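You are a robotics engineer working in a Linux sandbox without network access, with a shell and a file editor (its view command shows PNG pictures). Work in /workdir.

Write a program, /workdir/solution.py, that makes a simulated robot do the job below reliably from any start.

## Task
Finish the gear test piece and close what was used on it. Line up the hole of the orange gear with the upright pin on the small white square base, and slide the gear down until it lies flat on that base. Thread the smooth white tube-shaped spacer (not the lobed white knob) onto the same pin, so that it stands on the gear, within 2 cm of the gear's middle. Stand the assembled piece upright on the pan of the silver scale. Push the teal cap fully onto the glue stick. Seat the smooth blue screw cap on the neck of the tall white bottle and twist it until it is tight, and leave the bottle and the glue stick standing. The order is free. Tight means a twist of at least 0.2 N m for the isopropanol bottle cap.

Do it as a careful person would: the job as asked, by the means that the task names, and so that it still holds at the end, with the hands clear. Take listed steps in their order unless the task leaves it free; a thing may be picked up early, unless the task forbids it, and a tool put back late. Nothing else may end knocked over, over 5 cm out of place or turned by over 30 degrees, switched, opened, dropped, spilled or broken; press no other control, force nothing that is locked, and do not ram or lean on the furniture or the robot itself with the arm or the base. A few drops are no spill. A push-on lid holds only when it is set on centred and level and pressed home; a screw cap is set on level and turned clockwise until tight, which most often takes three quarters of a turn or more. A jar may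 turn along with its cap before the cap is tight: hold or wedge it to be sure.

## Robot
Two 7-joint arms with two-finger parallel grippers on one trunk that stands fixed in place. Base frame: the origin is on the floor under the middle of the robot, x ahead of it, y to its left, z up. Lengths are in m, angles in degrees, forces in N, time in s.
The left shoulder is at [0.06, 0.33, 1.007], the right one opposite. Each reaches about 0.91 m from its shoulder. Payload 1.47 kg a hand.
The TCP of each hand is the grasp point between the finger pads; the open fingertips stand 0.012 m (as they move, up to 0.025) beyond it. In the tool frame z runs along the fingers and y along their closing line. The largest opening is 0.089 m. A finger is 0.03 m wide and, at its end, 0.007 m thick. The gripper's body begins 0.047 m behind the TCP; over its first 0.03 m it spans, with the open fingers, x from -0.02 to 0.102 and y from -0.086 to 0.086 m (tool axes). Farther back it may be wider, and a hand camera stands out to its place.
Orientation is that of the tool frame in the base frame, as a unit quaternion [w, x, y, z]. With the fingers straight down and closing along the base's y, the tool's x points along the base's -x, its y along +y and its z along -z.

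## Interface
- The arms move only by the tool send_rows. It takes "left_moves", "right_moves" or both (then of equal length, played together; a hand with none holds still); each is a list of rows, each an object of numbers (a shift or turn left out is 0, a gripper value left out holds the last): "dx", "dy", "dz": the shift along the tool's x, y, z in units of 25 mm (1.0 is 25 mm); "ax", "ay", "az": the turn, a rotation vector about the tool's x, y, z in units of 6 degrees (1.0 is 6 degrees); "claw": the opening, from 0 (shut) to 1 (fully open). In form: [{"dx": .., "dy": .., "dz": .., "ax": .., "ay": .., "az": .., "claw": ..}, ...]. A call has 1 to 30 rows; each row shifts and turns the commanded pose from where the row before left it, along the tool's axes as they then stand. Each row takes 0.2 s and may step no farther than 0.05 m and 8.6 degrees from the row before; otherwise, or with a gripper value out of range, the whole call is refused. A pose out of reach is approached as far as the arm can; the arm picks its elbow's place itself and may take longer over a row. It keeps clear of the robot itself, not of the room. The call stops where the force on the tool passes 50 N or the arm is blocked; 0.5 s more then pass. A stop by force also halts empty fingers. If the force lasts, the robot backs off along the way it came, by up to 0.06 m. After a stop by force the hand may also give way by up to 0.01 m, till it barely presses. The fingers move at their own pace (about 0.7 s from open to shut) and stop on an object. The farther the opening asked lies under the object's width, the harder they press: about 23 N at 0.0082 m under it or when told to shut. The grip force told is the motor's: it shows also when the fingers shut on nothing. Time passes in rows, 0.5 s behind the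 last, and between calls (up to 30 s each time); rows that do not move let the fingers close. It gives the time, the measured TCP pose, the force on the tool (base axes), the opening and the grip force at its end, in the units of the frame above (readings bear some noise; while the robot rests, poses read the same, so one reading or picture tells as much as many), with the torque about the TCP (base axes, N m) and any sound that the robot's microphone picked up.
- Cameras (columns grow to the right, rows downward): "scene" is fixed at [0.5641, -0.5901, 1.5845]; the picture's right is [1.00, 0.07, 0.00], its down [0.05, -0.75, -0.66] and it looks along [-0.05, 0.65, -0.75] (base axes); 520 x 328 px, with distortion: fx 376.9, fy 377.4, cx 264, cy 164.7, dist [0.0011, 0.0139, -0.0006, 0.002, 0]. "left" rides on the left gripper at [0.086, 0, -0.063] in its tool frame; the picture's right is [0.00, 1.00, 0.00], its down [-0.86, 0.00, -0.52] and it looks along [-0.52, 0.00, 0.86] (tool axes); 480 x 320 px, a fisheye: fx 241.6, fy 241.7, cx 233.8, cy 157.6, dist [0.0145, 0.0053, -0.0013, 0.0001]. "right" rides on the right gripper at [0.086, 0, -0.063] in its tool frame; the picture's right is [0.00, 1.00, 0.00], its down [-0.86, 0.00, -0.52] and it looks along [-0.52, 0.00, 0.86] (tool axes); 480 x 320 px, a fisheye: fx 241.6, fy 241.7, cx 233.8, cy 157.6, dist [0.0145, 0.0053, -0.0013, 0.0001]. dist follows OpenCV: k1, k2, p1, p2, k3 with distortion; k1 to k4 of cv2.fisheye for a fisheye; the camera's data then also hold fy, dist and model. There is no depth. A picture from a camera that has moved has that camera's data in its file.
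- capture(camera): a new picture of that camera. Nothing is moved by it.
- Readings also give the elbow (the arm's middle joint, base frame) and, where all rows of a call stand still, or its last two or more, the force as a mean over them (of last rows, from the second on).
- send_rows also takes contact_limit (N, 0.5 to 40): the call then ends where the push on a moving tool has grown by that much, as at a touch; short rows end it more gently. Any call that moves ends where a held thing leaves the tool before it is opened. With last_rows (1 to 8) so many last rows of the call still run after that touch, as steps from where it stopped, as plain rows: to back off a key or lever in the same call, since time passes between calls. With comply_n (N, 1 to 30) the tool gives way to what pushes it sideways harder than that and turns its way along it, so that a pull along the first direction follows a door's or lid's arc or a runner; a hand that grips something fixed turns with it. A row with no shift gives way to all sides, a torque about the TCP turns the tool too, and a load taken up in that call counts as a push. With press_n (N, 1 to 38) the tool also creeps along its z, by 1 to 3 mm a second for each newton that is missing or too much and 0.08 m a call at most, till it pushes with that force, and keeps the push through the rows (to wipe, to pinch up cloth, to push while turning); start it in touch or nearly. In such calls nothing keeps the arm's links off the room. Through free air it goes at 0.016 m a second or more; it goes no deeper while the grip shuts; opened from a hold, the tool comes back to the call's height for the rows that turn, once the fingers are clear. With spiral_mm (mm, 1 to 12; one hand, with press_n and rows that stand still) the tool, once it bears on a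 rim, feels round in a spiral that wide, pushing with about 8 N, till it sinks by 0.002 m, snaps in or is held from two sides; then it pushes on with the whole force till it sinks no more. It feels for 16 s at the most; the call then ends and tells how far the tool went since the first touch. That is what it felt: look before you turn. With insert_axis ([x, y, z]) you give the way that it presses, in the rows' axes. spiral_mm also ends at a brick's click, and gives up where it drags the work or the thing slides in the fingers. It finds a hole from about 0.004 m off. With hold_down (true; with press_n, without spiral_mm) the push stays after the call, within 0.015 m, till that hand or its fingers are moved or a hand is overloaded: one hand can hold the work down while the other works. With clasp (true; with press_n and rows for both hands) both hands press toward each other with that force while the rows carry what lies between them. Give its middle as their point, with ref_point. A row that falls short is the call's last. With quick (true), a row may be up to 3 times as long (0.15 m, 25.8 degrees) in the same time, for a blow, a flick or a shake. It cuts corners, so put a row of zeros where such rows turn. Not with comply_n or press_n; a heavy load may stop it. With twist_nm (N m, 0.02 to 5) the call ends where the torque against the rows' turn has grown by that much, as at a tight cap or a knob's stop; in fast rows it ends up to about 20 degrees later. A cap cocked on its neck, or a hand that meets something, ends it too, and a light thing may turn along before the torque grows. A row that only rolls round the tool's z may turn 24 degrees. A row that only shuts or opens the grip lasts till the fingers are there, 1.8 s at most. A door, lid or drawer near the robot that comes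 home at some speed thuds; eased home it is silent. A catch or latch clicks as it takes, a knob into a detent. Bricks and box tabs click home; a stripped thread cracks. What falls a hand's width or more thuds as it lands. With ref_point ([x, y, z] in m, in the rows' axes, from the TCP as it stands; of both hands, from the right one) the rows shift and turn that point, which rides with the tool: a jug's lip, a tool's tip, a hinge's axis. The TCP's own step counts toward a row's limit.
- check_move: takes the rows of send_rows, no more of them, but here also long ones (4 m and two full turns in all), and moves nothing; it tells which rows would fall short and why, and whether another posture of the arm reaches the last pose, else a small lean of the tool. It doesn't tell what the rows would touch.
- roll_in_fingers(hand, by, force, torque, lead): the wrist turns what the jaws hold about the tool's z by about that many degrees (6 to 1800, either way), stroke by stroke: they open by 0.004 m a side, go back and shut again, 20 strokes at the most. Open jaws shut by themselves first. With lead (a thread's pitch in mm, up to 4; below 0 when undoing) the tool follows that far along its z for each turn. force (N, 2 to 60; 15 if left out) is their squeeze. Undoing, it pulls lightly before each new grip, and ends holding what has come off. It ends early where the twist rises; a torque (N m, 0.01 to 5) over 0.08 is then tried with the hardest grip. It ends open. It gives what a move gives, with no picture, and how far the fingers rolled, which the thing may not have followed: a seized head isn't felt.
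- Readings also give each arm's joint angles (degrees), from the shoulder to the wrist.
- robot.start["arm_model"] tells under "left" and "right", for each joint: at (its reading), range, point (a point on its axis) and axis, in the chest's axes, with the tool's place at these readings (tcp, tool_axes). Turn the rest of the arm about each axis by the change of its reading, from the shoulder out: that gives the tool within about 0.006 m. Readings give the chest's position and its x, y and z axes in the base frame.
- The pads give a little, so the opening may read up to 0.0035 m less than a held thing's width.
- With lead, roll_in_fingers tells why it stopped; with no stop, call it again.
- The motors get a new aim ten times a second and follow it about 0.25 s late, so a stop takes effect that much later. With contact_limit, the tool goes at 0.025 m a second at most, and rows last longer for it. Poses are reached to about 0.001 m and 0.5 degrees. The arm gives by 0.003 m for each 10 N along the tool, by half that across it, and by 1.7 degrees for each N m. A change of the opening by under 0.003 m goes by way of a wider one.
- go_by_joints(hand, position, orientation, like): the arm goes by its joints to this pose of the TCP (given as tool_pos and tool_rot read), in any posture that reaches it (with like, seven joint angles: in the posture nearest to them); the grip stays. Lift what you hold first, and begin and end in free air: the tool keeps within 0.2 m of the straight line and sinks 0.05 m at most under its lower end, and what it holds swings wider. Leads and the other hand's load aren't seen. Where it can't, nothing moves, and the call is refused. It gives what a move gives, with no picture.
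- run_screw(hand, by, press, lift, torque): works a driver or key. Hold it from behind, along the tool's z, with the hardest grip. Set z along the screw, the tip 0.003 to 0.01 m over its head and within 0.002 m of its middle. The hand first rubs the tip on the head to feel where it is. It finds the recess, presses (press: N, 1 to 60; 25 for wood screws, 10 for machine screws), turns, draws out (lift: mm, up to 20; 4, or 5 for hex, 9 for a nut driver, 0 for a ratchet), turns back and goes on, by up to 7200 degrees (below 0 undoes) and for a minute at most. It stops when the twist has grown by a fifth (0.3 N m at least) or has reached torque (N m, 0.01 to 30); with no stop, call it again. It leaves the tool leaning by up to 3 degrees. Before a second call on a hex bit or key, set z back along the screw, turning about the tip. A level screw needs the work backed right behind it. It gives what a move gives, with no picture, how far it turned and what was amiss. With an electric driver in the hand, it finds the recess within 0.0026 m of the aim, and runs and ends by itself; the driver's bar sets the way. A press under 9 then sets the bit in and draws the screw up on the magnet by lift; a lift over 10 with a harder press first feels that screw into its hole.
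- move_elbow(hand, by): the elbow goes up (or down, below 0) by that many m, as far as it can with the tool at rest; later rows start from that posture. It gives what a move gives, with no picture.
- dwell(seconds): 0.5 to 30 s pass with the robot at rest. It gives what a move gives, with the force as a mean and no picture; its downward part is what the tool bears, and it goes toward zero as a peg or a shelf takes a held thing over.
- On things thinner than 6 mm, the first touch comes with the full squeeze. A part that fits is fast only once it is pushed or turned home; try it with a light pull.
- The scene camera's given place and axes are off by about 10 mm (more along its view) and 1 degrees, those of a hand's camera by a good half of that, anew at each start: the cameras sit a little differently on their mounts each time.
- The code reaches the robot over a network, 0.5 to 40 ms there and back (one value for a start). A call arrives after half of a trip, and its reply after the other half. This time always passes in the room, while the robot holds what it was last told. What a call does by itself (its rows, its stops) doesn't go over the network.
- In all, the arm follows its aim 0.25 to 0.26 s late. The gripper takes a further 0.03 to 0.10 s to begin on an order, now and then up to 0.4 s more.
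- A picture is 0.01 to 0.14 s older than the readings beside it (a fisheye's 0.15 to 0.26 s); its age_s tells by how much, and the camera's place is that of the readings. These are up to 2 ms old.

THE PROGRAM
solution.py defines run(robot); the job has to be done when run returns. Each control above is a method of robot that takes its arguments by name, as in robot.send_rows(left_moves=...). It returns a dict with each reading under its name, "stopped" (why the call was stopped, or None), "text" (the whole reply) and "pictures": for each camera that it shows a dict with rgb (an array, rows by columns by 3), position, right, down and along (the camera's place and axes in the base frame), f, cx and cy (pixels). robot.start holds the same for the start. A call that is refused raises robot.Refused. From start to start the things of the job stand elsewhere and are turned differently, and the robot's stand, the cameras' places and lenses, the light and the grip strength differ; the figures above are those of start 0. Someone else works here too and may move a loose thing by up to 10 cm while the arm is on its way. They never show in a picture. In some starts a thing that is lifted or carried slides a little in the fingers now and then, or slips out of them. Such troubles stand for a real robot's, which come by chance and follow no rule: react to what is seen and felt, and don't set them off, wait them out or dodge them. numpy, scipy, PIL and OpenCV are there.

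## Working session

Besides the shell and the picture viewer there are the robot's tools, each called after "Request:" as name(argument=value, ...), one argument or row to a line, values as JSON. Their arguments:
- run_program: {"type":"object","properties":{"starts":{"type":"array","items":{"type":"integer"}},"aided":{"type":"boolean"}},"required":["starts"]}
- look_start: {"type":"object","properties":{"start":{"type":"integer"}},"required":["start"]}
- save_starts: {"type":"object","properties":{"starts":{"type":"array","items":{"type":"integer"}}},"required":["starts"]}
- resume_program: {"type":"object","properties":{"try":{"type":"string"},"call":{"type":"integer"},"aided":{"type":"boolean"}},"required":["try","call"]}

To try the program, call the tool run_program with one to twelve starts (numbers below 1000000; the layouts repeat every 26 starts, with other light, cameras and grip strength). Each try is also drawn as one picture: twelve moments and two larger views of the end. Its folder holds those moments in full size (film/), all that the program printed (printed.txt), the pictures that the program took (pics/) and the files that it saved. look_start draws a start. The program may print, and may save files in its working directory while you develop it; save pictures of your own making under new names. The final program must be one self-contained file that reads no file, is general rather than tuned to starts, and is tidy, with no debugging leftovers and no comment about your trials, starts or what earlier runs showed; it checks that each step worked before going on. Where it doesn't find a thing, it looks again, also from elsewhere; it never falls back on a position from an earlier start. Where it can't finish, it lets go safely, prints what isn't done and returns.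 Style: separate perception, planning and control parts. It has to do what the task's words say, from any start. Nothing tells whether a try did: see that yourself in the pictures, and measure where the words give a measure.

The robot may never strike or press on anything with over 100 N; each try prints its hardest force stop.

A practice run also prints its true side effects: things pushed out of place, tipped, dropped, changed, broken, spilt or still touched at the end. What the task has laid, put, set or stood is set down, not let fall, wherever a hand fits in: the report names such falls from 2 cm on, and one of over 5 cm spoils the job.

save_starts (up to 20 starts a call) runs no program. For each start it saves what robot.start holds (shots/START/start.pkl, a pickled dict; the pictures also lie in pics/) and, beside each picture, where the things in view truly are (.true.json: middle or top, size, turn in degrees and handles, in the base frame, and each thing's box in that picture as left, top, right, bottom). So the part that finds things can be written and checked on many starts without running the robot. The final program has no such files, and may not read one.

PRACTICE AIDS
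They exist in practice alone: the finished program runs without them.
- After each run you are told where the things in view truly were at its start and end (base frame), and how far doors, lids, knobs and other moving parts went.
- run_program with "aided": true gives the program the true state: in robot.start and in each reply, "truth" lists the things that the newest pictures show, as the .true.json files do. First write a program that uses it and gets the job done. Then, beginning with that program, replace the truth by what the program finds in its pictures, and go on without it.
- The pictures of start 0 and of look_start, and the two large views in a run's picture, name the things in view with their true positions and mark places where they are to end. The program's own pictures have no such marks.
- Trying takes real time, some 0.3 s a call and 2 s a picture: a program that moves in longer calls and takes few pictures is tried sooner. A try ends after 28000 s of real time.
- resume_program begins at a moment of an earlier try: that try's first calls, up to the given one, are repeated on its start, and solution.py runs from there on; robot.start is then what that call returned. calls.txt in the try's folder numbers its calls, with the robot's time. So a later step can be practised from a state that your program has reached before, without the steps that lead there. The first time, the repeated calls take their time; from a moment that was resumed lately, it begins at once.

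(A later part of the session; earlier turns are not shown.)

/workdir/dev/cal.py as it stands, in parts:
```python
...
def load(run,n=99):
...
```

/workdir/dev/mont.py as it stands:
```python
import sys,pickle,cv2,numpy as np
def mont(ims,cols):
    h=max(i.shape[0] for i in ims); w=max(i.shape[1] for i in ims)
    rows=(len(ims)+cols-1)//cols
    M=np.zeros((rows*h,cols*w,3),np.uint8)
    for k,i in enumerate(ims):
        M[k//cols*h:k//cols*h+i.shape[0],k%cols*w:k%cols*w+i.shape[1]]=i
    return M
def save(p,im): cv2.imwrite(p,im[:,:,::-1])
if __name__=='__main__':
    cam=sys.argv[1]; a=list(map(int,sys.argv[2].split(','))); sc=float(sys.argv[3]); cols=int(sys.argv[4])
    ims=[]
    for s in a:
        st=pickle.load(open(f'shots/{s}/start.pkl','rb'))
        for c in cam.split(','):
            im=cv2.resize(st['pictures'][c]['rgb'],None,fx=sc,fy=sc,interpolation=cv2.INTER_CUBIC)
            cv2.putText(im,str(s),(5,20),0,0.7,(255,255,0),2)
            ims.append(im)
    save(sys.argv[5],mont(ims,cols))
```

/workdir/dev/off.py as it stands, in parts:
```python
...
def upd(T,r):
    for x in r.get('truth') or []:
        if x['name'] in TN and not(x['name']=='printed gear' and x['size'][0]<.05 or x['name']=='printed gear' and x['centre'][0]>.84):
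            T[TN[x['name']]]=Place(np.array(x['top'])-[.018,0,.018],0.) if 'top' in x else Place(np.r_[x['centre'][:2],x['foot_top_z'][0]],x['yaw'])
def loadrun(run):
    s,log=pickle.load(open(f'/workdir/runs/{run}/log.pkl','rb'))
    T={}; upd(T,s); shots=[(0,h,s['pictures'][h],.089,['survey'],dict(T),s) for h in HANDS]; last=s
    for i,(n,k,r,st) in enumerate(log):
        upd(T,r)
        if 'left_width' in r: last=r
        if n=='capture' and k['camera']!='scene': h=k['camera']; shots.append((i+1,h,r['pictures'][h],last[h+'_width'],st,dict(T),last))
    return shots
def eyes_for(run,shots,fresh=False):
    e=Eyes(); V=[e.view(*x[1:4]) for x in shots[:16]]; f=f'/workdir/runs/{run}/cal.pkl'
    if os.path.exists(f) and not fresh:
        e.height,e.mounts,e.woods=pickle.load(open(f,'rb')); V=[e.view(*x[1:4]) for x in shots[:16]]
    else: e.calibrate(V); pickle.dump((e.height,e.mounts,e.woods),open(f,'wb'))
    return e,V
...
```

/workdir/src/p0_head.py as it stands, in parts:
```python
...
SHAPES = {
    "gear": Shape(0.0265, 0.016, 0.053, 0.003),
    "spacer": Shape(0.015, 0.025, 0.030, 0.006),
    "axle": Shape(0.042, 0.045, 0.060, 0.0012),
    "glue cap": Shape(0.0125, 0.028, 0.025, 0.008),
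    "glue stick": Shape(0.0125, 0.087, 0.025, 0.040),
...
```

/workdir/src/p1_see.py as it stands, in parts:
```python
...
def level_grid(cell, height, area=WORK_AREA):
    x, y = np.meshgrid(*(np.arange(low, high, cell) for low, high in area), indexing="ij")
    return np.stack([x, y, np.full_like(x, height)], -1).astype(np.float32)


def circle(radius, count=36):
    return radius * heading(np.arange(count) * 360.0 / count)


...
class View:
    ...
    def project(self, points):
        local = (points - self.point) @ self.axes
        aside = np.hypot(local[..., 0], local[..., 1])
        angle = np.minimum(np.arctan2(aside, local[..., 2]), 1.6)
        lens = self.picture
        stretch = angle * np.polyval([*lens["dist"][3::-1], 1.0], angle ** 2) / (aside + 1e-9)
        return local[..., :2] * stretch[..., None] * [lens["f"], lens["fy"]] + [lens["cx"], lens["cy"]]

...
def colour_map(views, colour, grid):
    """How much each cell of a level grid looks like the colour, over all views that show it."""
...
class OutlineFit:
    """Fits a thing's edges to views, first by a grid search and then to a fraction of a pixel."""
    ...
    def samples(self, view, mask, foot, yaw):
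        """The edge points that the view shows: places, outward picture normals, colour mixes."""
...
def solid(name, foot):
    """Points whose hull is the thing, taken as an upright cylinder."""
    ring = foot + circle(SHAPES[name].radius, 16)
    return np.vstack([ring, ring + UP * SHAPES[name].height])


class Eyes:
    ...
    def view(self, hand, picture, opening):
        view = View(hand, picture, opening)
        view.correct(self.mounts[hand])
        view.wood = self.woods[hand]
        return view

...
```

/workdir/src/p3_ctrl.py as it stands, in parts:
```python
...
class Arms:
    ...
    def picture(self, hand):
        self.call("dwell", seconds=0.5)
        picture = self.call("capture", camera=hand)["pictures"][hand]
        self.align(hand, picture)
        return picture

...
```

```bash
cd /workdir; cat src/p3_ctrl.py src/p4_job.py
```

```text
# --------------------------------------------------------------------------------------
# Control: rows for the arms, gentle contact, the fingers and the cameras
# --------------------------------------------------------------------------------------

ROW_SHIFT, ROW_TURN, ROWS_PER_CALL = 0.025, 6.0, 29
STILL = {"dx": 0.0}
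TOUCH = 4.0


class Arms:
    """Moves the hands through poses and reads them back."""

    def __init__(self, robot):
        self.robot = robot
        self.readings = robot.start
        self.corrections = {}
        for hand in HANDS:
            self.align(hand, robot.start["pictures"][hand])

    def call(self, control, **arguments):
        try:
            reply = getattr(self.robot, control)(**arguments)
        except self.robot.Refused as refusal:
            raise Trouble(f"{control} was refused: {refusal}") from refusal
        if "left_tool_pos" in reply:
            self.readings = reply
        return reply

    def read_frame(self, hand):
        turn = Rotation.from_quat(np.roll(self.readings[f"{hand}_tool_rot"], -1))
        return np.array(self.readings[f"{hand}_tool_pos"]), turn.as_matrix()

    def align(self, hand, picture):
        """Count the tool's pose from now on in the frame in which the pictures are placed."""
        point, axes = self.read_frame(hand)
        seen_point, seen_axes = tool_frame_of(picture)
        self.corrections[hand] = (seen_point - point, seen_axes @ axes.T)

    def frame(self, hand):
        (point, axes), (shift, turn) = self.read_frame(hand), self.corrections[hand]
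        return point + shift, turn @ axes

    def pose(self, hand):
        point, axes = self.frame(hand)
        yaw, tilt = np.degrees(np.arctan2([-axes[0, 1], axes[2, 0]], [axes[1, 1], -axes[2, 2]]))
        return unwound(hand, Pose(point, yaw, tilt))

    def opening(self, hand):
        return self.readings[f"{hand}_width"]

    def picture(self, hand):
        self.call("dwell", seconds=0.5)
        picture = self.call("capture", camera=hand)["pictures"][hand]
        self.align(hand, picture)
        return picture

    def rows(self, hand, waypoints, step=0.035):
        point, axes = self.frame(hand)
        start, rows = self.pose(hand), []
        for goal in (unwound(hand, waypoint) for waypoint in waypoints):
            turn = np.hypot(goal.yaw - start.yaw, goal.tilt - start.tilt)
            count = int(max(np.linalg.norm(goal.point - start.point) / step, turn / 7.5)) + 1
            for pose in (start.towards(goal, (k + 1) / count) for k in range(count)):
                shift = (pose.point - point) @ axes / ROW_SHIFT
                roll = Rotation.from_matrix(axes.T @ pose.axes).as_rotvec(degrees=True) / ROW_TURN
                rows.append(dict(zip(("dx", "dy", "dz", "ax", "ay", "az"),
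                                     map(float, (*shift, *roll)))))
                point, axes = pose.point, pose.axes
            start = goal
        return rows

    def play(self, rows_by_hand, **options):
        """Send the rows of one or both hands; returns why they were stopped, or None."""
        count = max(map(len, rows_by_hand.values()))
        for first in range(0, count, ROWS_PER_CALL):
            size = min(ROWS_PER_CALL, count - first) + 1
            moves = {f"{hand}_moves": (rows[first:first + size - 1] + [STILL] * size)[:size]
                     for hand, rows in rows_by_hand.items()}
            stopped = self.call("send_rows", **moves, **options)["stopped"]
            if stopped:
                return stopped
        return None

    def move(self, routes, step=0.035):
        """Take each hand along its waypoints through free air."""
        stopped = self.play({hand: self.rows(hand, route, step) for hand, route in routes.items()})
        if stopped:
            raise Trouble(f"the move was stopped: {stopped}")
        for hand, route in routes.items():
            if np.linalg.norm(self.pose(hand).point - route[-1].point) > 0.01:
                raise Trouble(f"the {hand} hand fell short of its aim")

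    def can_follow(self, hand, route):
        rows = self.rows(hand, route, step=0.2)
        merged = self.call("check_move", **{f"{hand}_moves": rows[:30]})
        return len(rows) <= 30 and not any("fall short" in key for key in merged)

    def settle(self, hand, pose):
        """Work off the last millimetre that a move leaves."""
        for _ in range(5):
            error = pose.point - self.pose(hand).point
            if np.linalg.norm(error[:2]) < 0.0004 and abs(error[2]) < 0.0007:
                return
            self.move({hand: [pose.shifted(-0.2 * error)]})

    def feel_towards(self, hand, pose):
        """Go slowly until the pose or a touch; returns how far the hand stays short of it."""
        stopped = self.play({hand: self.rows(hand, [pose], 0.003)}, contact_limit=TOUCH)
        return np.linalg.norm(self.pose(hand).point - pose.point) if stopped else 0.0

    def press(self, hand, force, **options):
        """Push along the fingers for a moment; returns the sounds that were heard."""
        self.play({hand: [STILL] * 10}, press_n=force, **options)
        return str(self.readings.get("heard", ""))

    def set_opening(self, hand, opening):
        self.call("send_rows", **{f"{hand}_moves": [{"claw": float(opening / FULL_OPENING)}]})

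    def holds(self, hand, width):
        return abs(self.opening(hand) - width) < 0.004 and self.readings[f"{hand}_finger_force"] > 5

    def twist(self, hand):
        """The clockwise torque about the vertical that the hand puts on what it holds."""
        samples = [self.call("dwell", seconds=0.5)[f"{hand}_wrist_torque"][2] for _ in range(4)]
        return np.mean(samples)


# --------------------------------------------------------------------------------------
# The job: every step is looked at beforehand, checked afterwards and tried again if need be
# --------------------------------------------------------------------------------------

ATTEMPTS = 6
TILTS = (0.0, 12.0, -12.0, 22.0, -22.0)
GLUE_CAP_PUSH, THREAD_PUSH = 11.0, 6.0
TIGHT_ENOUGH, TWIST_AIM = 0.26, 0.32


class Job:
    def __init__(self, robot):
        self.robot = robot
        self.arms = Arms(robot)
        self.eyes = Eyes()
        self.places = {}
        self.planner = None
        self.loads = dict.fromkeys(HANDS)
        self.holder = None

    # ---- looking ----

    def view(self, hand):
        return self.eyes.view(hand, self.arms.picture(hand), self.arms.opening(hand))

    def survey(self):
        views = [self.eyes.view(hand, self.robot.start["pictures"][hand], FULL_OPENING)
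                 for hand in HANDS]
        for poses in zip(*map(survey_poses, HANDS)):
            self.arms.move({hand: [pose] for hand, pose in zip(HANDS, poses)})
            views += [self.view(hand) for hand in HANDS]
        self.places.update(self.eyes.survey(views))
        self.planner = Planner(self.eyes.bench, self.places)

    def observe(self, hand, name):
        """Measure the thing from where the hand is; returns the view, or None if it has gone."""
        view = self.view(hand)
        place = self.eyes.locate(name, self.places[name], [view], self.planner.group(name))
        if place is None:
            return None
        self.put(name, place)
        return view

    def put(self, name, place):
        """Note a thing's new place, and that of the parts on it."""
        shift = place.foot - self.places[name].foot
        for part in self.planner.group(name)[1:]:
            self.places[part] = Place(self.places[part].foot + shift)
        self.places[name] = place

    def search(self, hand, name):
        self.put(name, self.eyes.search(name))

    # ---- moving ----

    def travel(self, hand, goal):
        load = self.loads[hand]
        level = goal.point[2] if load else self.eyes.bench.height + 0.135
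        route = self.planner.route(hand, self.arms.pose(hand), goal, self.arms.opening(hand),
                                   load, level)
        self.arms.move({hand: route})

    def park(self, hand):
        if np.linalg.norm(self.arms.pose(hand).point - parking_pose(hand).point) > 0.02:
            self.travel(hand, parking_pose(hand))

    def rise(self, hand, height):
        pose = self.arms.pose(hand)
        if pose.point[2] < height:
            self.arms.play({hand: self.arms.rows(hand, [pose.at_height(height)], 0.02)})

    def approach(self, hand, name, plan):
        """Go and look at the thing until it is where the plan expects it."""
        for _ in range(4):
            poses, expected = plan(), self.places[name]
            if poses is None:
                raise Trouble(f"the {hand} hand cannot get at the {name}")
            self.travel(hand, poses[1])
            view = self.observe(hand, name)
            if view is None:
                self.search(hand, name)
            elif level_distance(self.places[name].foot, expected.foot) < 0.006:
                return poses[0], view
        raise Trouble(f"the {name} is not where it was seen")

    # ---- picking up and putting down ----

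    def pick(self, hand, name, tilt):
        arms, shape = self.arms, SHAPES[name]
        self.park(other_hand(hand))
        arms.set_opening(hand, wide_opening(name))
        grasp, _ = self.approach(hand, name, lambda: self.planner.grasp(hand, name, (tilt,)))
        place, yaw = self.places[name], grasp.yaw
        if name == "axle":
            yaw += (place.yaw - yaw + 45) % 90 - 45
        grasp = grasp_pose(name, place.foot, yaw, tilt)
        hover = grasp.at_height(self.planner.top(name) + 0.035)
        arms.move({hand: [grasp.at_height(arms.pose(hand).point[2]), hover]})
        if not self.observe(hand, name) or level_distance(self.places[name].foot, place.foot) > 0.004:
            raise Trouble(f"the {name} has been moved")
        if arms.feel_towards(hand, grasp) > 0.003:
            raise Trouble(f"the fingers met something at the {name}")
        arms.settle(hand, grasp)
        arms.set_opening(hand, 0.0)
        if not arms.holds(hand, shape.grip_width):
            arms.set_opening(hand, wide_opening(name))
            raise Trouble(f"the fingers missed the {name}")
        load = planned_load(name, place, arms.pose(hand))
        parts = self.planner.group(name)
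        self.carried = {part: self.places.pop(part).foot - place.foot for part in parts}
        self.loads[hand] = replace(load, foot=load.foot * [1, 0, 1])
        self.view(hand)

    def release(self, hand):
        """Open the fingers, note where the load now stands and lift the hand clear of it."""
        load, pose = self.loads[hand], self.arms.pose(hand)
        self.arms.set_opening(hand, wide_opening(load.name))
        self.loads[hand] = None
        foot = pose.point + pose.axes @ load.foot
        for part, offset in self.carried.items():
            self.places[part] = Place(foot + offset, pose.yaw + load.turn)
        top = max(self.planner.top(part) for part in self.carried)
        self.rise(hand, top + 0.035)
        return top

    def set_down(self, hand, pose):
        self.arms.move({hand: [pose.at_height(self.arms.pose(hand).point[2]),
                               pose.shifted(UP * 0.012)]}, step=0.02)
        if self.arms.feel_towards(hand, pose.shifted(-UP * 0.006)) > 0.012:
            raise Trouble(f"the {self.loads[hand].name} met something on its way down")
        self.release(hand)

    def relocate(self, name, hands):
        """Move a thing to a roomy spot that these hands reach."""
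        place = self.places[name]
        nearest = sorted(HANDS, key=lambda hand: level_distance(place.foot, SHOULDERS[hand]))
        for tilt, hand in product(TILTS, nearest):
            spot = self.planner.free_spot(name, {hand, *hands})
            if spot is not None and self.planner.grasp(hand, name, (tilt,)):
                self.pick(hand, name, tilt)
                return self.put_aside(hand, spot)
        raise Trouble(f"no hand can get at the {name}")

    def put_aside(self, hand, spot):
        load = self.loads[hand]
        plan = self.planner.delivery(hand, load, spot, spot[2], ())
        if plan is None:
            raise Trouble(f"no room to put the {load.name} down")
        self.travel(hand, plan[0].shifted(UP * 0.015))
        self.set_down(hand, plan[0])

    def fetch(self, name, deliver, tilts=(0.0,)):
        """Get the thing into a hand that can deliver it, moving it nearer first if need be."""
        for hand in HANDS:
            if self.loads[hand]:
                return hand
        if not self.planner.one_handed(name, deliver, tilts):
            self.relocate(name, HANDS)
        choice = self.planner.one_handed(name, deliver, tilts)
        if not choice:
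            raise Trouble(f"no hand can deliver the {name}")
        self.pick(choice[0], name, choice[1])
        return choice[0]

    # ---- the steps ----

    def line_up(self, hand):
        """Bring the load just over its carrier; returns the pose at which it will be home."""
        carrier, height = SEATS[self.loads[hand].name]
        pose, view = self.approach(hand, carrier, lambda: self.planner.seating(hand, self.loads[hand]))
        if carrier != "bottle":
            here = self.arms.pose(hand)
            for side in (1, -1):
                aside = here.shifted(0.035 * heading(here.yaw) + 0.04 * heading(here.yaw + 90 * side))
                if reaches(hand, aside) and self.planner.clearance([aside], 0.06, self.loads[hand]) > 0.015:
                    self.arms.move({hand: [aside]})
                    view = self.view(hand)
                    break
        load = self.loads[hand] = self.eyes.in_hand(self.loads[hand], view)
        home = load.pose_for(self.places[carrier].foot + UP * height, pose.yaw)
        hover = home.shifted(UP * (SHAPES[carrier].height - height + 0.005))
        self.arms.move({hand: [home.at_height(self.arms.pose(hand).point[2]), hover]}, step=0.015)
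        self.arms.settle(hand, hover)
        self.view(hand)
        return home

    def gap(self, hand, home):
        return self.arms.pose(hand).point[2] - home.point[2]

    def confirm(self, hand, name):
        pose = self.arms.pose(hand)
        self.arms.move({hand: [look_pose(pose, self.planner.top(name), 0.022)]})
        if not self.observe(hand, name):
            raise Trouble(f"the {name} is not where it was put")

    def thread_on_pin(self, name):
        hand = self.fetch(name, self.planner.seating)
        home = self.line_up(hand)
        self.arms.feel_towards(hand, home.shifted(-UP * 0.004))
        if self.gap(hand, home) > 0.004:
            self.arms.press(hand, 5.0, spiral_mm=3.0)
        if self.gap(hand, home) > 0.004:
            raise Trouble(f"the {name} did not go down the pin")
        self.release(hand)
        self.confirm(hand, name)

    def weigh_piece(self):
        hand = self.fetch("axle", self.planner.weighing, TILTS)
        plan = self.planner.weighing(hand, self.loads[hand])
        self.travel(hand, plan[0].shifted(UP * 0.015))
        self.view(hand)
        self.set_down(hand, plan[0])
        self.view(hand)

    def cap_glue_stick(self):
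        hand = self.fetch("glue cap", self.planner.seating)
        home = self.line_up(hand)
        self.arms.feel_towards(hand, home)
        if self.gap(hand, home) > 0.016:
            raise Trouble("the glue cap met the stick's top")
        self.arms.press(hand, 5.0)
        heard = self.arms.press(hand, GLUE_CAP_PUSH)
        if self.gap(hand, home) > 0.002 and not heard:
            raise Trouble("the glue cap did not go home")
        self.release(hand)
        self.confirm(hand, "glue cap")

    def hold_bottle(self, hand):
        arms = self.arms
        arms.set_opening(hand, FULL_OPENING)
        for hold, run_in in self.planner.holds(hand):
            above = run_in.shifted(-0.03 * heading(hold.yaw)).at_height(hold.point[2] + 0.08)
            route = [above.at_height(above.point[2] + 0.05), above, run_in]
            if arms.can_follow(hand, route + [hold]):
                break
        else:
            raise Trouble("no hand can hold the bottle")
        arms.move({hand: route})
        self.holder = (hand, route[::-1])
        self.view(hand)
        if arms.feel_towards(hand, hold) > 0.004:
            raise Trouble("the fingers met the bottle")
        arms.set_opening(hand, 0.0)
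        if not arms.holds(hand, 2 * SHAPES["bottle"].radius):
            raise Trouble("the fingers missed the bottle")

    def free_bottle(self):
        if self.holder:
            (hand, route), self.holder = self.holder, None
            self.arms.set_opening(hand, FULL_OPENING)
            self.arms.move({hand: route + [parking_pose(hand)]}, step=0.025)

    def tighten(self, hand):
        arms, axis = self.arms, self.places["bottle"].foot
        for _ in range(6):
            start = arms.pose(hand)
            stroke = min(spin(hand, start) - SPIN_RANGE[0], 200.0)
            offset = Rotation.from_euler("z", -np.linspace(0, stroke, 21)[1:, None], degrees=True)
            route = [Pose(axis + point, start.yaw - stroke * (k + 1) / 20)
                     for k, point in enumerate(offset.apply(start.point - axis))]
            stopped = arms.play({hand: arms.rows(hand, route)}, press_n=THREAD_PUSH, twist_nm=TWIST_AIM)
            if stopped and abs(arms.twist(hand)) > TIGHT_ENOUGH:
                return
            pose = arms.pose(hand)
            arms.set_opening(hand, SHAPES["bottle cap"].grip_width + 0.012)
            fresh = Pose(axis, azimuth(hand, axis) + 300.0).at_height(pose.point[2])
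            arms.move({hand: [fresh]})
            arms.settle(hand, fresh)
            arms.set_opening(hand, 0.0)
            self.loads[hand] = replace(self.loads[hand], foot=self.loads[hand].foot * [0, 0, 1])
        raise Trouble("the bottle cap does not get tight")

    def cap_bottle(self):
        def deliver(hand, load):
            return self.planner.seating(hand, load) and self.planner.holds(other_hand(hand))

        trial = Load("bottle cap", UP * 0.027, 0.0, 0.0)
        if not any(deliver(hand, trial) for hand in HANDS):
            self.relocate("bottle", HANDS)
        hand = self.fetch("bottle cap", deliver)
        self.approach(hand, "bottle", lambda: self.planner.seating(hand, self.loads[hand]))
        self.hold_bottle(other_hand(hand))
        home = self.line_up(hand)
        self.arms.feel_towards(hand, home.shifted(-UP * 0.002))
        if self.gap(hand, home) > 0.006:
            raise Trouble("the bottle cap did not seat")
        self.tighten(hand)
        self.release(hand)
        self.free_bottle()
        self.confirm(hand, "bottle cap")

    def recover(self):
        self.free_bottle()
        for hand in HANDS:
            load = self.loads[hand]
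            if load and not self.arms.holds(hand, SHAPES[load.name].grip_width):
                self.view(hand)
                self.release(hand)
                self.view(hand)
                for part in self.carried:
                    self.places[part] = self.eyes.search(part)
            self.rise(hand, self.arms.pose(hand).point[2] + 0.03)

    def run(self):
        self.survey()
        steps = (("gear on the pin", lambda: self.thread_on_pin("gear")),
                 ("spacer on the pin", lambda: self.thread_on_pin("spacer")),
                 ("piece on the scale", self.weigh_piece),
                 ("cap on the glue stick", self.cap_glue_stick),
                 ("cap tight on the bottle", self.cap_bottle))
        for title, step in steps:
            for _ in range(ATTEMPTS):
                try:
                    step()
                    break
                except Trouble as trouble:
                    print(f"{title}: {trouble}")
                    self.recover()
            else:
                print(f"Not done: {title}")
                break
        for hand in HANDS:
            self.park(hand)


def run(robot):
    Job(robot).run()
```

```bash
cd /workdir; cat src/p1_stub.py src/dev_wrap.py dev/off.py dev/t1.py dev/pics.py
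```

```text
CAMERA_IN_TOOL = np.array([0.0862, 0.0, -0.063])
CAMERA_AXES = Rotation.from_euler("YZ", [-31.14, 90.0], degrees=True).as_matrix()
def tool_frame_of(picture):
    axes = Rotation.from_matrix(np.array([picture[k] for k in ("right","down","along")]).T).as_matrix() @ CAMERA_AXES.T
    return np.array(picture["position"]) - axes @ CAMERA_IN_TOOL, axes
TN={'printed gear':'gear','printed spacer':'spacer','printed test axle':'axle','glue stick':'glue stick','glue stick cap':'glue cap','isopropanol bottle':'bottle','isopropanol bottle cap':'bottle cap','kitchen scale pan':'scale'}
class StubBench:
    height=.76
    def __init__(s,pan): s.pan=pan
    def clutter_distance(s,p):
        return np.min([level_distance(p,s.pan+[x,y,0])-r for x,y,r in((-.098,-.13,.02),(-.108,.29,.05),(-.133,.44,.03),(-.123,.62,.06),(.022,.47,.1))],axis=0)
    def spots(s,m): return np.array([(s.pan[0]+x,s.pan[1]+y,.76) for x in np.arange(-.42+m,-.1,.01) for y in np.arange(-.25,.6,.01)])
    def is_under(s,p): return p[0]>s.pan[0]-.40
def tplace(n):
    t=TRUE[n]
    if n=='scale': return Place(np.array(t['top'])-[.018,0,.018],0.)
    return Place(np.r_[t['centre'][:2],t['foot_top_z'][0]],t['yaw'])
class Eyes:
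    def view(s,hand,pic,opening): return (hand,pic)
    def survey(s,views):
        s.bench=StubBench(np.array(TRUE['scale']['top'])); return {n:tplace(n) for n in SHAPES}
    def locate(s,name,guess,views,group):
        p=tplace(name); return p if np.linalg.norm(p.foot-guess.foot)<.015 else None
    def search(s,name):
        ROBOT[0].capture(camera='scene'); return tplace(name)
    def in_hand(s,load,view):
        p,R=tool_frame_of(view[1]); f=(tplace(load.name).foot-p)@R
        note('in hand',load.name,(f-load.foot)*1e3,TRUE[load.name]['tilt'],loud=np.linalg.norm(f-load.foot)>.002)
        return replace(load,foot=f)

# ---- development wrapper
import pickle as _pk, traceback as _tb, sys as _sys
np.set_printoptions(precision=2,suppress=True,linewidth=200)
TN={'printed gear':'gear','printed spacer':'spacer','printed test axle':'axle','glue stick':'glue stick','glue stick cap':'glue cap','isopropanol bottle':'bottle','isopropanol bottle cap':'bottle cap','kitchen scale pan':'scale'}
TRUE={}; ROBOT=[]; LOG=[]; NOTES=[]
def note(*a,loud=False):
    NOTES.append('   # '+' '.join(map(str,a)))
    if loud: print(len(LOG),*a)
def _truth(r):
    t=r.get('truth') or []
    for x in (t if isinstance(t,list) else t['things']):
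        if x['name'] in TN: TRUE[TN[x['name']]]=x
class _Spy:
    def __init__(s,r): s.r=r; s.start=r.start; s.Refused=r.Refused; _truth(r.start)
    def __getattr__(s,n):
        def f(**k):
            fr=_sys._getframe(1); st=[]
            while fr: st.append(fr.f_code.co_name); fr=fr.f_back
            st=[x for x in st[::-1] if x not in('call','play','<lambda>','<listcomp>','<module>')]; st=st[st.index('_main')+2:] if '_main' in st else st
            r=getattr(s.r,n)(**k); _truth(r); LOG.append((n,k,r,st))
            hs=[h for h in HANDS if h+'_moves' in k]
            line=f"{len(LOG)} {n} {'/'.join(st)} "+str({a:b for a,b in k.items() if 'moves' not in a} or '')
            if n=='send_rows':
                for h in hs: line+=f" | {h[0]} t{r['clock']} {r[h+'_tool_pos']} F{r[h+'_force']} Tz{r[h+'_wrist_torque'][2]} w{r[h+'_width']} j7 {r[h+'_joint angles'][6]}"
                line+=f" {r.get('heard') or ''} {r['stopped'] or ''}"
            if n=='check_move': line+=r['text'][:300]
            if n!='dwell' or 'twist' in st: NOTES.append(line+(str([r[h+'_wrist_torque'] for h in HANDS]) if n=='dwell' else ''))
            return r
        return f
_real=run
def _main(r): _real(r)
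def run(robot):
    spy=_Spy(robot); ROBOT.append(spy)
    try: _main(spy)
    except Exception: print(_tb.format_exc()[-900:])
    finally:
        _pk.dump((robot.start,LOG),open('log.pkl','wb')); open('notes.txt','w').write('\n'.join(NOTES)+'\n')
import sys,pickle,glob,time,os
sys.path.insert(0,'/workdir/dev')
import numpy as np
np.set_printoptions(precision=2,suppress=True,linewidth=220)
for f in('p0_head','p1_see','p2_plan'): exec(open(f'/workdir/src/{f}.py').read())
from mont import mont,save
TN={'printed gear':'gear','printed spacer':'spacer','printed test axle':'axle','glue stick':'glue stick','glue stick cap':'glue cap','isopropanol bottle':'bottle','isopropanol bottle cap':'bottle cap','kitchen scale pan':'scale'}
def upd(T,r):
    for x in r.get('truth') or []:
        if x['name'] in TN and not(x['name']=='printed gear' and x['size'][0]<.05 or x['name']=='printed gear' and x['centre'][0]>.84):
            T[TN[x['name']]]=Place(np.array(x['top'])-[.018,0,.018],0.) if 'top' in x else Place(np.r_[x['centre'][:2],x['foot_top_z'][0]],x['yaw'])
def loadrun(run):
    s,log=pickle.load(open(f'/workdir/runs/{run}/log.pkl','rb'))
    T={}; upd(T,s); shots=[(0,h,s['pictures'][h],.089,['survey'],dict(T),s) for h in HANDS]; last=s
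    for i,(n,k,r,st) in enumerate(log):
        upd(T,r)
        if 'left_width' in r: last=r
        if n=='capture' and k['camera']!='scene': h=k['camera']; shots.append((i+1,h,r['pictures'][h],last[h+'_width'],st,dict(T),last))
    return shots
def eyes_for(run,shots,fresh=False):
    e=Eyes(); V=[e.view(*x[1:4]) for x in shots[:16]]; f=f'/workdir/runs/{run}/cal.pkl'
    if os.path.exists(f) and not fresh:
        e.height,e.mounts,e.woods=pickle.load(open(f,'rb')); V=[e.view(*x[1:4]) for x in shots[:16]]
    else: e.calibrate(V); pickle.dump((e.height,e.mounts,e.woods),open(f,'wb'))
    return e,V
RUNS=[os.path.basename(r) for r in sorted(glob.glob('/workdir/runs/01[23]_*'))]
from off import *
from multiprocessing import Pool
def one(run):
    cv2.setNumThreads(1)
    shots=loadrun(run); t=time.time(); e,V=eyes_for(run,shots,'fresh' in sys.argv); T=shots[15][5]
    out=f"{run} z {e.height:.4f} L {e.mounts['left'][:3]*1e3} R {e.mounts['right'][:3]*1e3} {time.time()-t:.0f}s\n"
    for n in LOOKS:
        c=e.candidates(n,V,e.height)
        if not c: out+=f' [{n} NONE]'; continue
        d=(c[0][2].foot-T[n].foot)[:2]*1e3
        out+=f" [{n[:2]}{n[-1]} {c[0][0]:.2f}/{c[0][1]:.2f} {d[0]:.1f},{d[1]:.1f}"+(f" ({c[1][0]:.2f}/{c[1][1]:.2f})]" if len(c)>1 else ']')
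    return out+f' {time.time()-t:.0f}s'
if __name__=='__main__':
    with Pool(2) as p:
        for o in p.imap(one,RUNS[:int(sys.argv[1])]): print(o,flush=True)
import sys,pickle; sys.path.insert(0,'/workdir/dev')
from mont import *
# usage: out scale cols run:call,call ...
ims=[]
for a in sys.argv[4:]:
    run,cs=a.split(':'); s,log=pickle.load(open(f'/workdir/runs/{run}/log.pkl','rb'))
    for c in map(int,cs.split(',')):
        n,k,r,st=log[c-1]; im=r['pictures'][k['camera']]['rgb']; sc=float(sys.argv[2])
        im=cv2.resize(im,(int(480*sc),int(320*sc)),interpolation=cv2.INTER_CUBIC).copy(); cv2.putText(im,f'{run[4:]} {c}',(5,20),0,.6,(255,255,0),2); ims.append(im)
save(sys.argv[1],mont(ims,int(sys.argv[3])))
```

```bash
cd /workdir; cat dev/mont.py; cat > dev/sv.py <<'E'
from off import *
run=sys.argv[1]; shots=loadrun(run)
idx=list(map(int,sys.argv[2].split(','))) if len(sys.argv)>2 else range(16)
ims=[]
for i in idx:
    im=shots[i][2]['rgb'].copy(); cv2.putText(im,f'{i} {shots[i][1]}',(5,20),0,.6,(255,255,0),2); ims.append(im)
save('sv',mont(ims,4))
E
cd dev; python sv.py 013_start2; head -c 3000 ../runs/013_start2/notes.txt; ls ../shots | head -40
```

```text
import sys,pickle,cv2,numpy as np
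def mont(ims,cols):
    h=max(i.shape[0] for i in ims); w=max(i.shape[1] for i in ims)
    rows=(len(ims)+cols-1)//cols
    M=np.zeros((rows*h,cols*w,3),np.uint8)
    for k,i in enumerate(ims):
        M[k//cols*h:k//cols*h+i.shape[0],k%cols*w:k%cols*w+i.shape[1]]=i
    return M
def save(p,im): cv2.imwrite(p,im[:,:,::-1])
if __name__=='__main__':
    cam=sys.argv[1]; a=list(map(int,sys.argv[2].split(','))); sc=float(sys.argv[3]); cols=int(sys.argv[4])
    ims=[]
    for s in a:
        st=pickle.load(open(f'shots/{s}/start.pkl','rb'))
        for c in cam.split(','):
            im=cv2.resize(st['pictures'][c]['rgb'],None,fx=sc,fy=sc,interpolation=cv2.INTER_CUBIC)
            cv2.putText(im,str(s),(5,20),0,0.7,(255,255,0),2)
            ims.append(im)
    save(sys.argv[5],mont(ims,cols))
1 send_rows run/survey/move  | l t1.9 [0.4402, 0.1818, 1.0699] F[0.4, 1.1, -0.7] Tz-0.01 w0.0887 j7 -112.7 | r t1.9 [0.4389, -0.1795, 1.0679] F[0.1, 0.6, -0.5] Tz0.03 w0.0888 j7 -117.6  
3 capture run/survey/view/picture {'camera': 'left'}
5 capture run/survey/view/picture {'camera': 'right'}
6 send_rows run/survey/move  | l t6.2 [0.4615, 0.3609, 1.0304] F[0.1, -0.2, -0.7] Tz-0.01 w0.0887 j7 -86.0 | r t6.2 [0.4599, -0.3594, 1.0297] F[-0.2, 0.3, -0.2] Tz-0.01 w0.0888 j7 -91.1  
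8 capture run/survey/view/picture {'camera': 'left'}
10 capture run/survey/view/picture {'camera': 'right'}
11 send_rows run/survey/move  | l t10.4 [0.5019, 0.1592, 1.0311] F[-0.4, 0.8, 0.0] Tz0.01 w0.0887 j7 -42.7 | r t10.4 [0.5, -0.1622, 1.0298] F[-0.5, 0.2, 0.4] Tz0.04 w0.0888 j7 -44.8  
13 capture run/survey/view/picture {'camera': 'left'}
15 capture run/survey/view/picture {'camera': 'right'}
16 send_rows run/survey/move  | l t14.7 [0.4005, 0.2006, 1.0701] F[-0.7, -0.5, 0.4] Tz0.01 w0.0887 j7 17.3 | r t14.7 [0.4009, -0.1978, 1.0708] F[-0.7, 0.2, -1.0] Tz0.03 w0.0888 j7 7.3  
18 capture run/survey/view/picture {'camera': 'left'}
20 capture run/survey/view/picture {'camera': 'right'}
21 send_rows run/survey/move  | l t18.4 [0.5191, 0.1497, 1.0492] F[0.9, 0.1, -0.1] Tz0.01 w0.0887 j7 29.0 | r t18.4 [0.5195, -0.1512, 1.0477] F[-0.2, -0.6, 0.3] Tz-0.02 w0.0888 j7 21.9  
23 capture run/survey/view/picture {'camera': 'left'}
25 capture run/survey/view/picture {'camera': 'right'}
26 send_rows run/survey/move  | l t22.7 [0.4388, 0.382, 1.0516] F[0.3, -0.1, -0.1] Tz-0.03 w0.0887 j7 26.6 | r t22.7 [0.4404, -0.3798, 1.049] F[0.3, -0.9, -0.1] Tz-0.02 w0.0888 j7 16.3  
28 capture run/survey/view/picture {'camera': 'left'}
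30 capture run/survey/view/picture {'camera': 'right'}
31 send_rows run/survey/move  | l t27.6 [0.451, 0.2213, 1.0301] F[-0.3, 0.9, -0.5] Tz-0.01 w0.0887 j7 99.1 | r t27.6 [0.4492, -0.2195, 1.0313] F[0.1, 1.2, 0.1] Tz0.01 w0.0888 j7 94.2  
33 capture run/survey/view/picture {'camera': 'left'}
35 capture run/survey/view/picture {'camera': 'right'}
36 send_rows run/thread_on_pin/fetch/pick/park/travel/move  | r t33.4 [0.3098, -0.5501, 1.106] F[0.7, 0.0, 0.2] Tz0.01 w0.0888 j7 -29.5  
37 send_rows run/thread_on_pin/fetch/pick/set_opening  | l t34.5 [0.4509, 0.2215, 1.0299] F[-0.8, 1.1, 0.4] Tz0.04 w0.0709 j7 99.1  
38 send_rows run/thread_on_pin/fetch/pick/approach/travel/move  | l t38.3 [0.3833, 0.3363, 0.829] F[-0.7, 0.0, 0.7] Tz-0.01 w0.0709 j7 0.9  
40 capture run/thread_on_pin/fetch/pick/approach/observe/view/picture {'camera': 'left'}
41 send_rows run/thread_on_pin/fetch/pick/move  | l t40.7 [0.4197, 0.3363, 0.8113] F[0.5, -0.3, 0.1] Tz-0.02 w0.0709 j7 -1.8  
43 capture run/thread_on_pin/fetch/pick/observe/view/picture {'camera': 'left'}
44 send_rows run/thread_on_pin/fetch/pick/feel_towards {'contact_limit': 4.0} | l t44.3 [0.4201, 0.3354, 0.7862] F[0.5, -0.3, -0.6] Tz-0.01 w0.0709 j7 -4.2  
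45 send_rows run/thread_on_pin/fetch/pick/settle/move  | l t45.3 [0.420
1
10
11
12
13
14
15
16
17
18
19
2
20
21
22
23
24
25
26
27
28
29
3
30
31
32
33
34
35
36
37
38
39
4
5
6
7
8
9Traceback (most recent call last):
  File "/workdir/dev/sv.py", line 7, in <module>
    save('sv',mont(ims,4))
    ~~~~^^^^^^^^^^^^^^^^^^
  File "/workdir/dev/mont.py", line 9, in save
    def save(p,im): cv2.imwrite(p,im[:,:,::-1])
                    ~~~~~~~~~~~^^^^^^^^^^^^^^^^
cv2.error: OpenCV(4.12.0) /io/opencv/modules/imgcodecs/src/loadsave.cpp:1051: error: (-2:Unspecified error) could not find a writer for the specified extension in function 'imwrite_'
```

```bash
cd /workdir/dev; sed -i "s#save('sv',#save('/workdir/view/sv.png',#" sv.py; python sv.py 013_start2
```

```text
(no output)
```

View /workdir/view/sv.png

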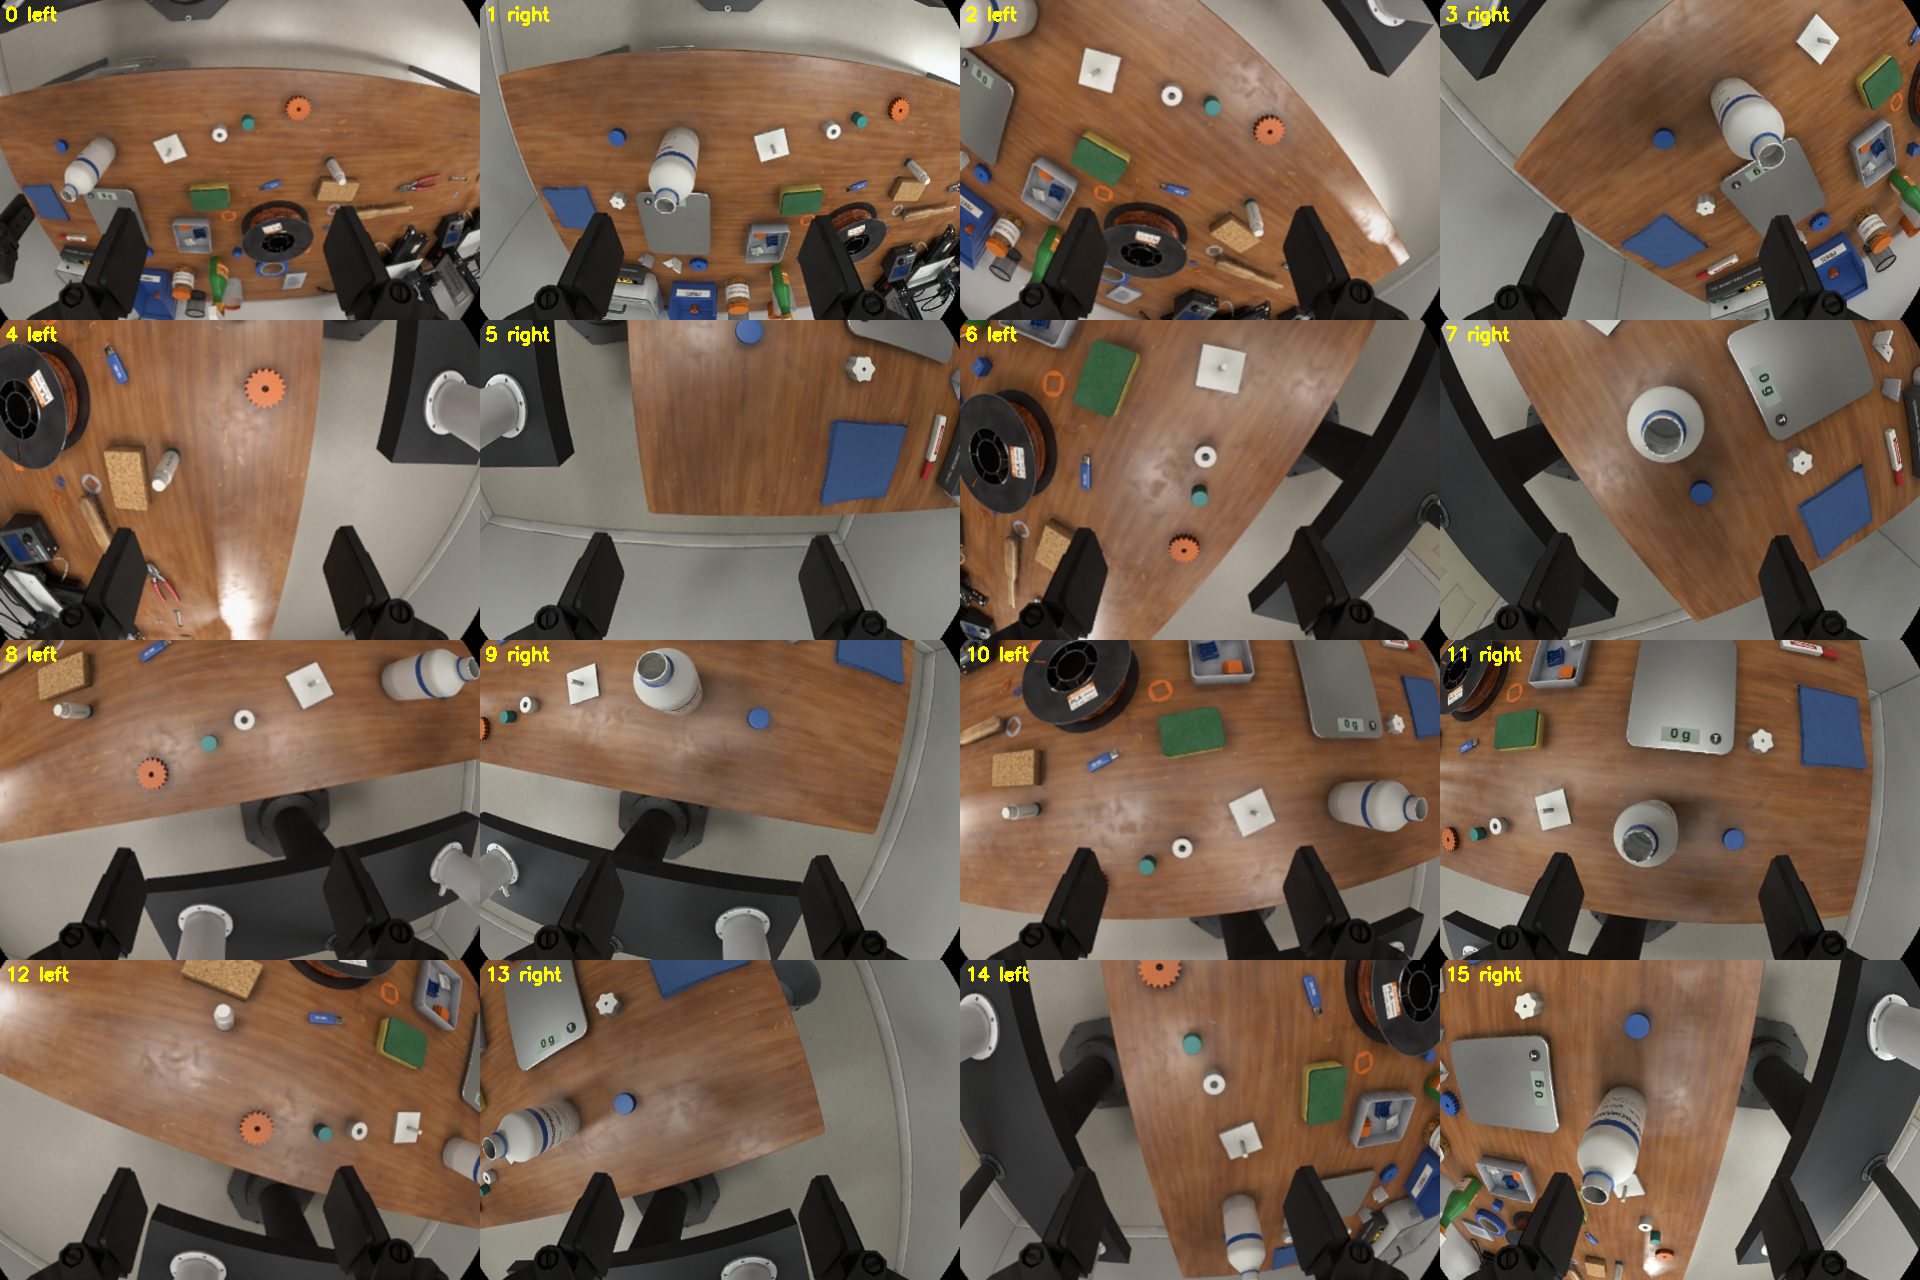

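```bash
cd /workdir/dev; cat > ovl.py <<'E'
from off import *
# usage: name run:shot,shot ...  (shot index; 'all' prints list)
def crop(v,name,place,half=None,S=300,draw=True,extra=None):
    sh=SHAPES[name]; P=v.project(solid(name,place.foot)); c=(P.min(0)+P.max(0))/2; half=half or max((P.max(0)-P.min(0)).max()/2*1.3,12)
    k=S/(2*half); M=np.array([[k,0,S/2-k*c[0]],[0,k,S/2-k*c[1]]]); im=cv2.warpAffine(v.picture['rgb'],M,(S,S),flags=cv2.INTER_CUBIC)
    if draw:
        f=OutlineFit(name,[v],[v.open_pixels]); pts,n,m=f.samples(v,v.open_pixels,place.foot,place.yaw)
        for p in v.project(pts)@M[:,:2].T+M[:,2]: cv2.circle(im,(int(p[0]*16),int(p[1]*16)),12,(255,0,255),-1,cv2.LINE_AA,4)
    return im
if __name__=='__main__':
    name=sys.argv[1]; ims=[]
    for a in sys.argv[2:]:
        run,cs=a.split(':'); shots=loadrun(run); e,V=eyes_for(run,shots)
        for i in map(int,cs.split(',')):
            v=e.view(*shots[i][1:4]); im=crop(v,name,shots[i][5][name]); cv2.putText(im,f'{run[9:]}:{i}',(5,20),0,.6,(255,255,0),2); ims.append(im)
    save('/workdir/view/o.png',mont(ims,6))
E
python - <<'E'
from off import *
for i,s in enumerate(loadrun('013_start2')[16:]): print(i+16,s[0],s[1][0],round(s[3],3),'/'.join(s[4][1:-2]),end=' | ')
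E
python ovl.py bottle 013_start2:1,3,7,9,11,15 013_start7:1,3,7,9,11,15
```

```text
16 40 l 0.071 thread_on_pin/fetch/pick/approach/observe | 17 43 l 0.071 thread_on_pin/fetch/pick/observe | 18 50 l 0.053 thread_on_pin/fetch/pick | 19 53 l 0.053 thread_on_pin/line_up/approach/observe | 20 56 l 0.053 thread_on_pin/line_up | 21 62 l 0.053 thread_on_pin/line_up | 22 68 l 0.071 thread_on_pin/confirm/observe | 23 72 l 0.048 thread_on_pin/fetch/pick/approach/observe | 24 75 l 0.048 thread_on_pin/fetch/pick/observe | 25 84 l 0.03 thread_on_pin/fetch/pick | 26 87 l 0.03 thread_on_pin/line_up/approach/observe | 27 90 l 0.03 thread_on_pin/line_up | 28 98 l 0.03 thread_on_pin/line_up | 29 104 l 0.048 thread_on_pin/confirm/observe | 30 109 r 0.078 weigh_piece/fetch/pick/approach/observe | 31 112 r 0.078 weigh_piece/fetch/pick/observe | 32 120 r 0.06 weigh_piece/fetch/pick | 33 123 r 0.06 weigh_piece | 34 129 r 0.078 weigh_piece | 35 134 l 0.043 cap_glue_stick/fetch/pick/approach/observe | 36 137 l 0.043 cap_glue_stick/fetch/pick/observe | 37 146 l 0.025 cap_glue_stick/fetch/pick | 38 149 l 0.025 cap_glue_stick/line_up/approach/observe | 39 152 l 0.025 cap_glue_stick/line_up | 40 155 l 0.025 cap_glue_stick/line_up | 41 163 l 0.043 cap_glue_stick/confirm/observe | 42 168 r 0.052 cap_bottle/fetch/pick/approach/observe | 43 171 r 0.052 cap_bottle/fetch/pick/observe | 44 180 r 0.034 cap_bottle/fetch/pick | 45 183 r 0.034 cap_bottle/approach/observe | 46 188 l 0.089 cap_bottle/hold_bottle | 47 193 r 0.034 cap_bottle/line_up/approach/observe | 48 198 r 0.034 cap_bottle/line_up | 49 219 r 0.052 cap_bottle/confirm/observe | 
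```

View /workdir/view/o.png

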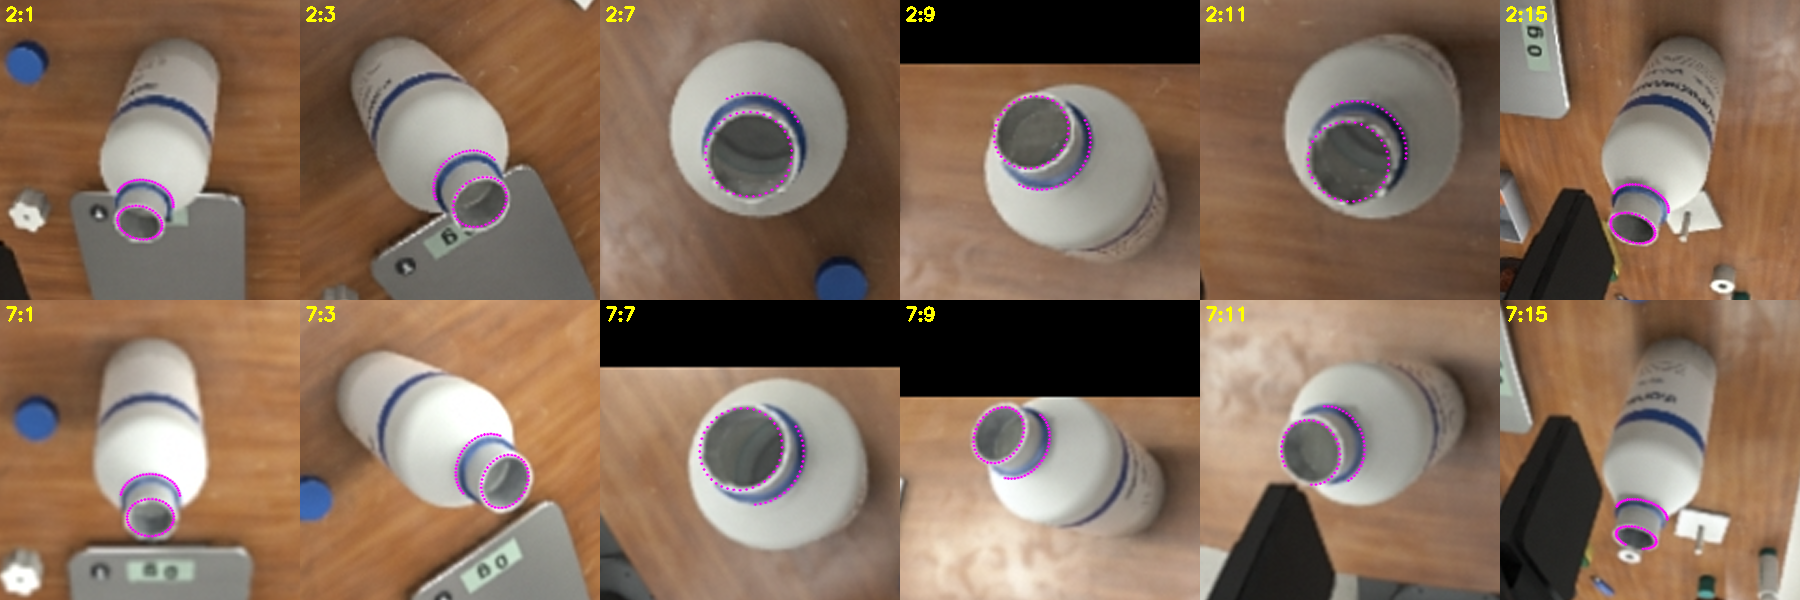

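```bash
cd /workdir/dev; python - <<'E'
from off import *
import json
R={}
for s in range(1,27):
    f=glob.glob(f'../shots/{s}/pics/*scene*.true.json')
    if not f: continue
    t=json.load(open(f[0])); t=t if isinstance(t,list) else t['things']; T={}; upd(T,{'truth':t})
    for n,p in T.items(): R.setdefault(n,[]).append(p.foot[:2])
for n,a in R.items(): a=np.array(a); print(n,len(a),a.min(0),a.max(0))
ims=[]
for run in ('013_start2','013_start7','013_start21','013_start3'):
    shots=loadrun(run); e,V=eyes_for(run,shots)
    g=level_grid(MAP_CELL,e.height+.016,((.25,.85),(-.45,.7)))
    o=colour_map(V,'orange',g); w=colour_map(V,'wood',g); wh=colour_map(V,'white',g);gr=colour_map(V,'grey',g)
    b=colour_map(V,'blue',g); t=colour_map(V,'teal',g)
    ims+=[(255*np.dstack([o,t,b])).astype(np.uint8),(255*np.dstack([w,w,w])).astype(np.uint8),(255*np.dstack([wh,gr,gr])).astype(np.uint8)]
save('/workdir/view/o.png',mont(ims,3))
E
```

```text
gear 26 [ 0.31 -0.06] [0.62 0.42]
spacer 26 [ 0.34 -0.2 ] [0.62 0.24]
axle 26 [ 0.36 -0.16] [0.63 0.3 ]
scale 26 [ 0.69 -0.15] [ 0.79 -0.05]
glue stick 26 [0.32 0.02] [0.63 0.47]
bottle 26 [ 0.33 -0.36] [0.61 0.07]
bottle cap 25 [ 0.45 -0.25] [ 0.55 -0.15]
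glue cap 25 [0.4  0.23] [0.5  0.33]
```

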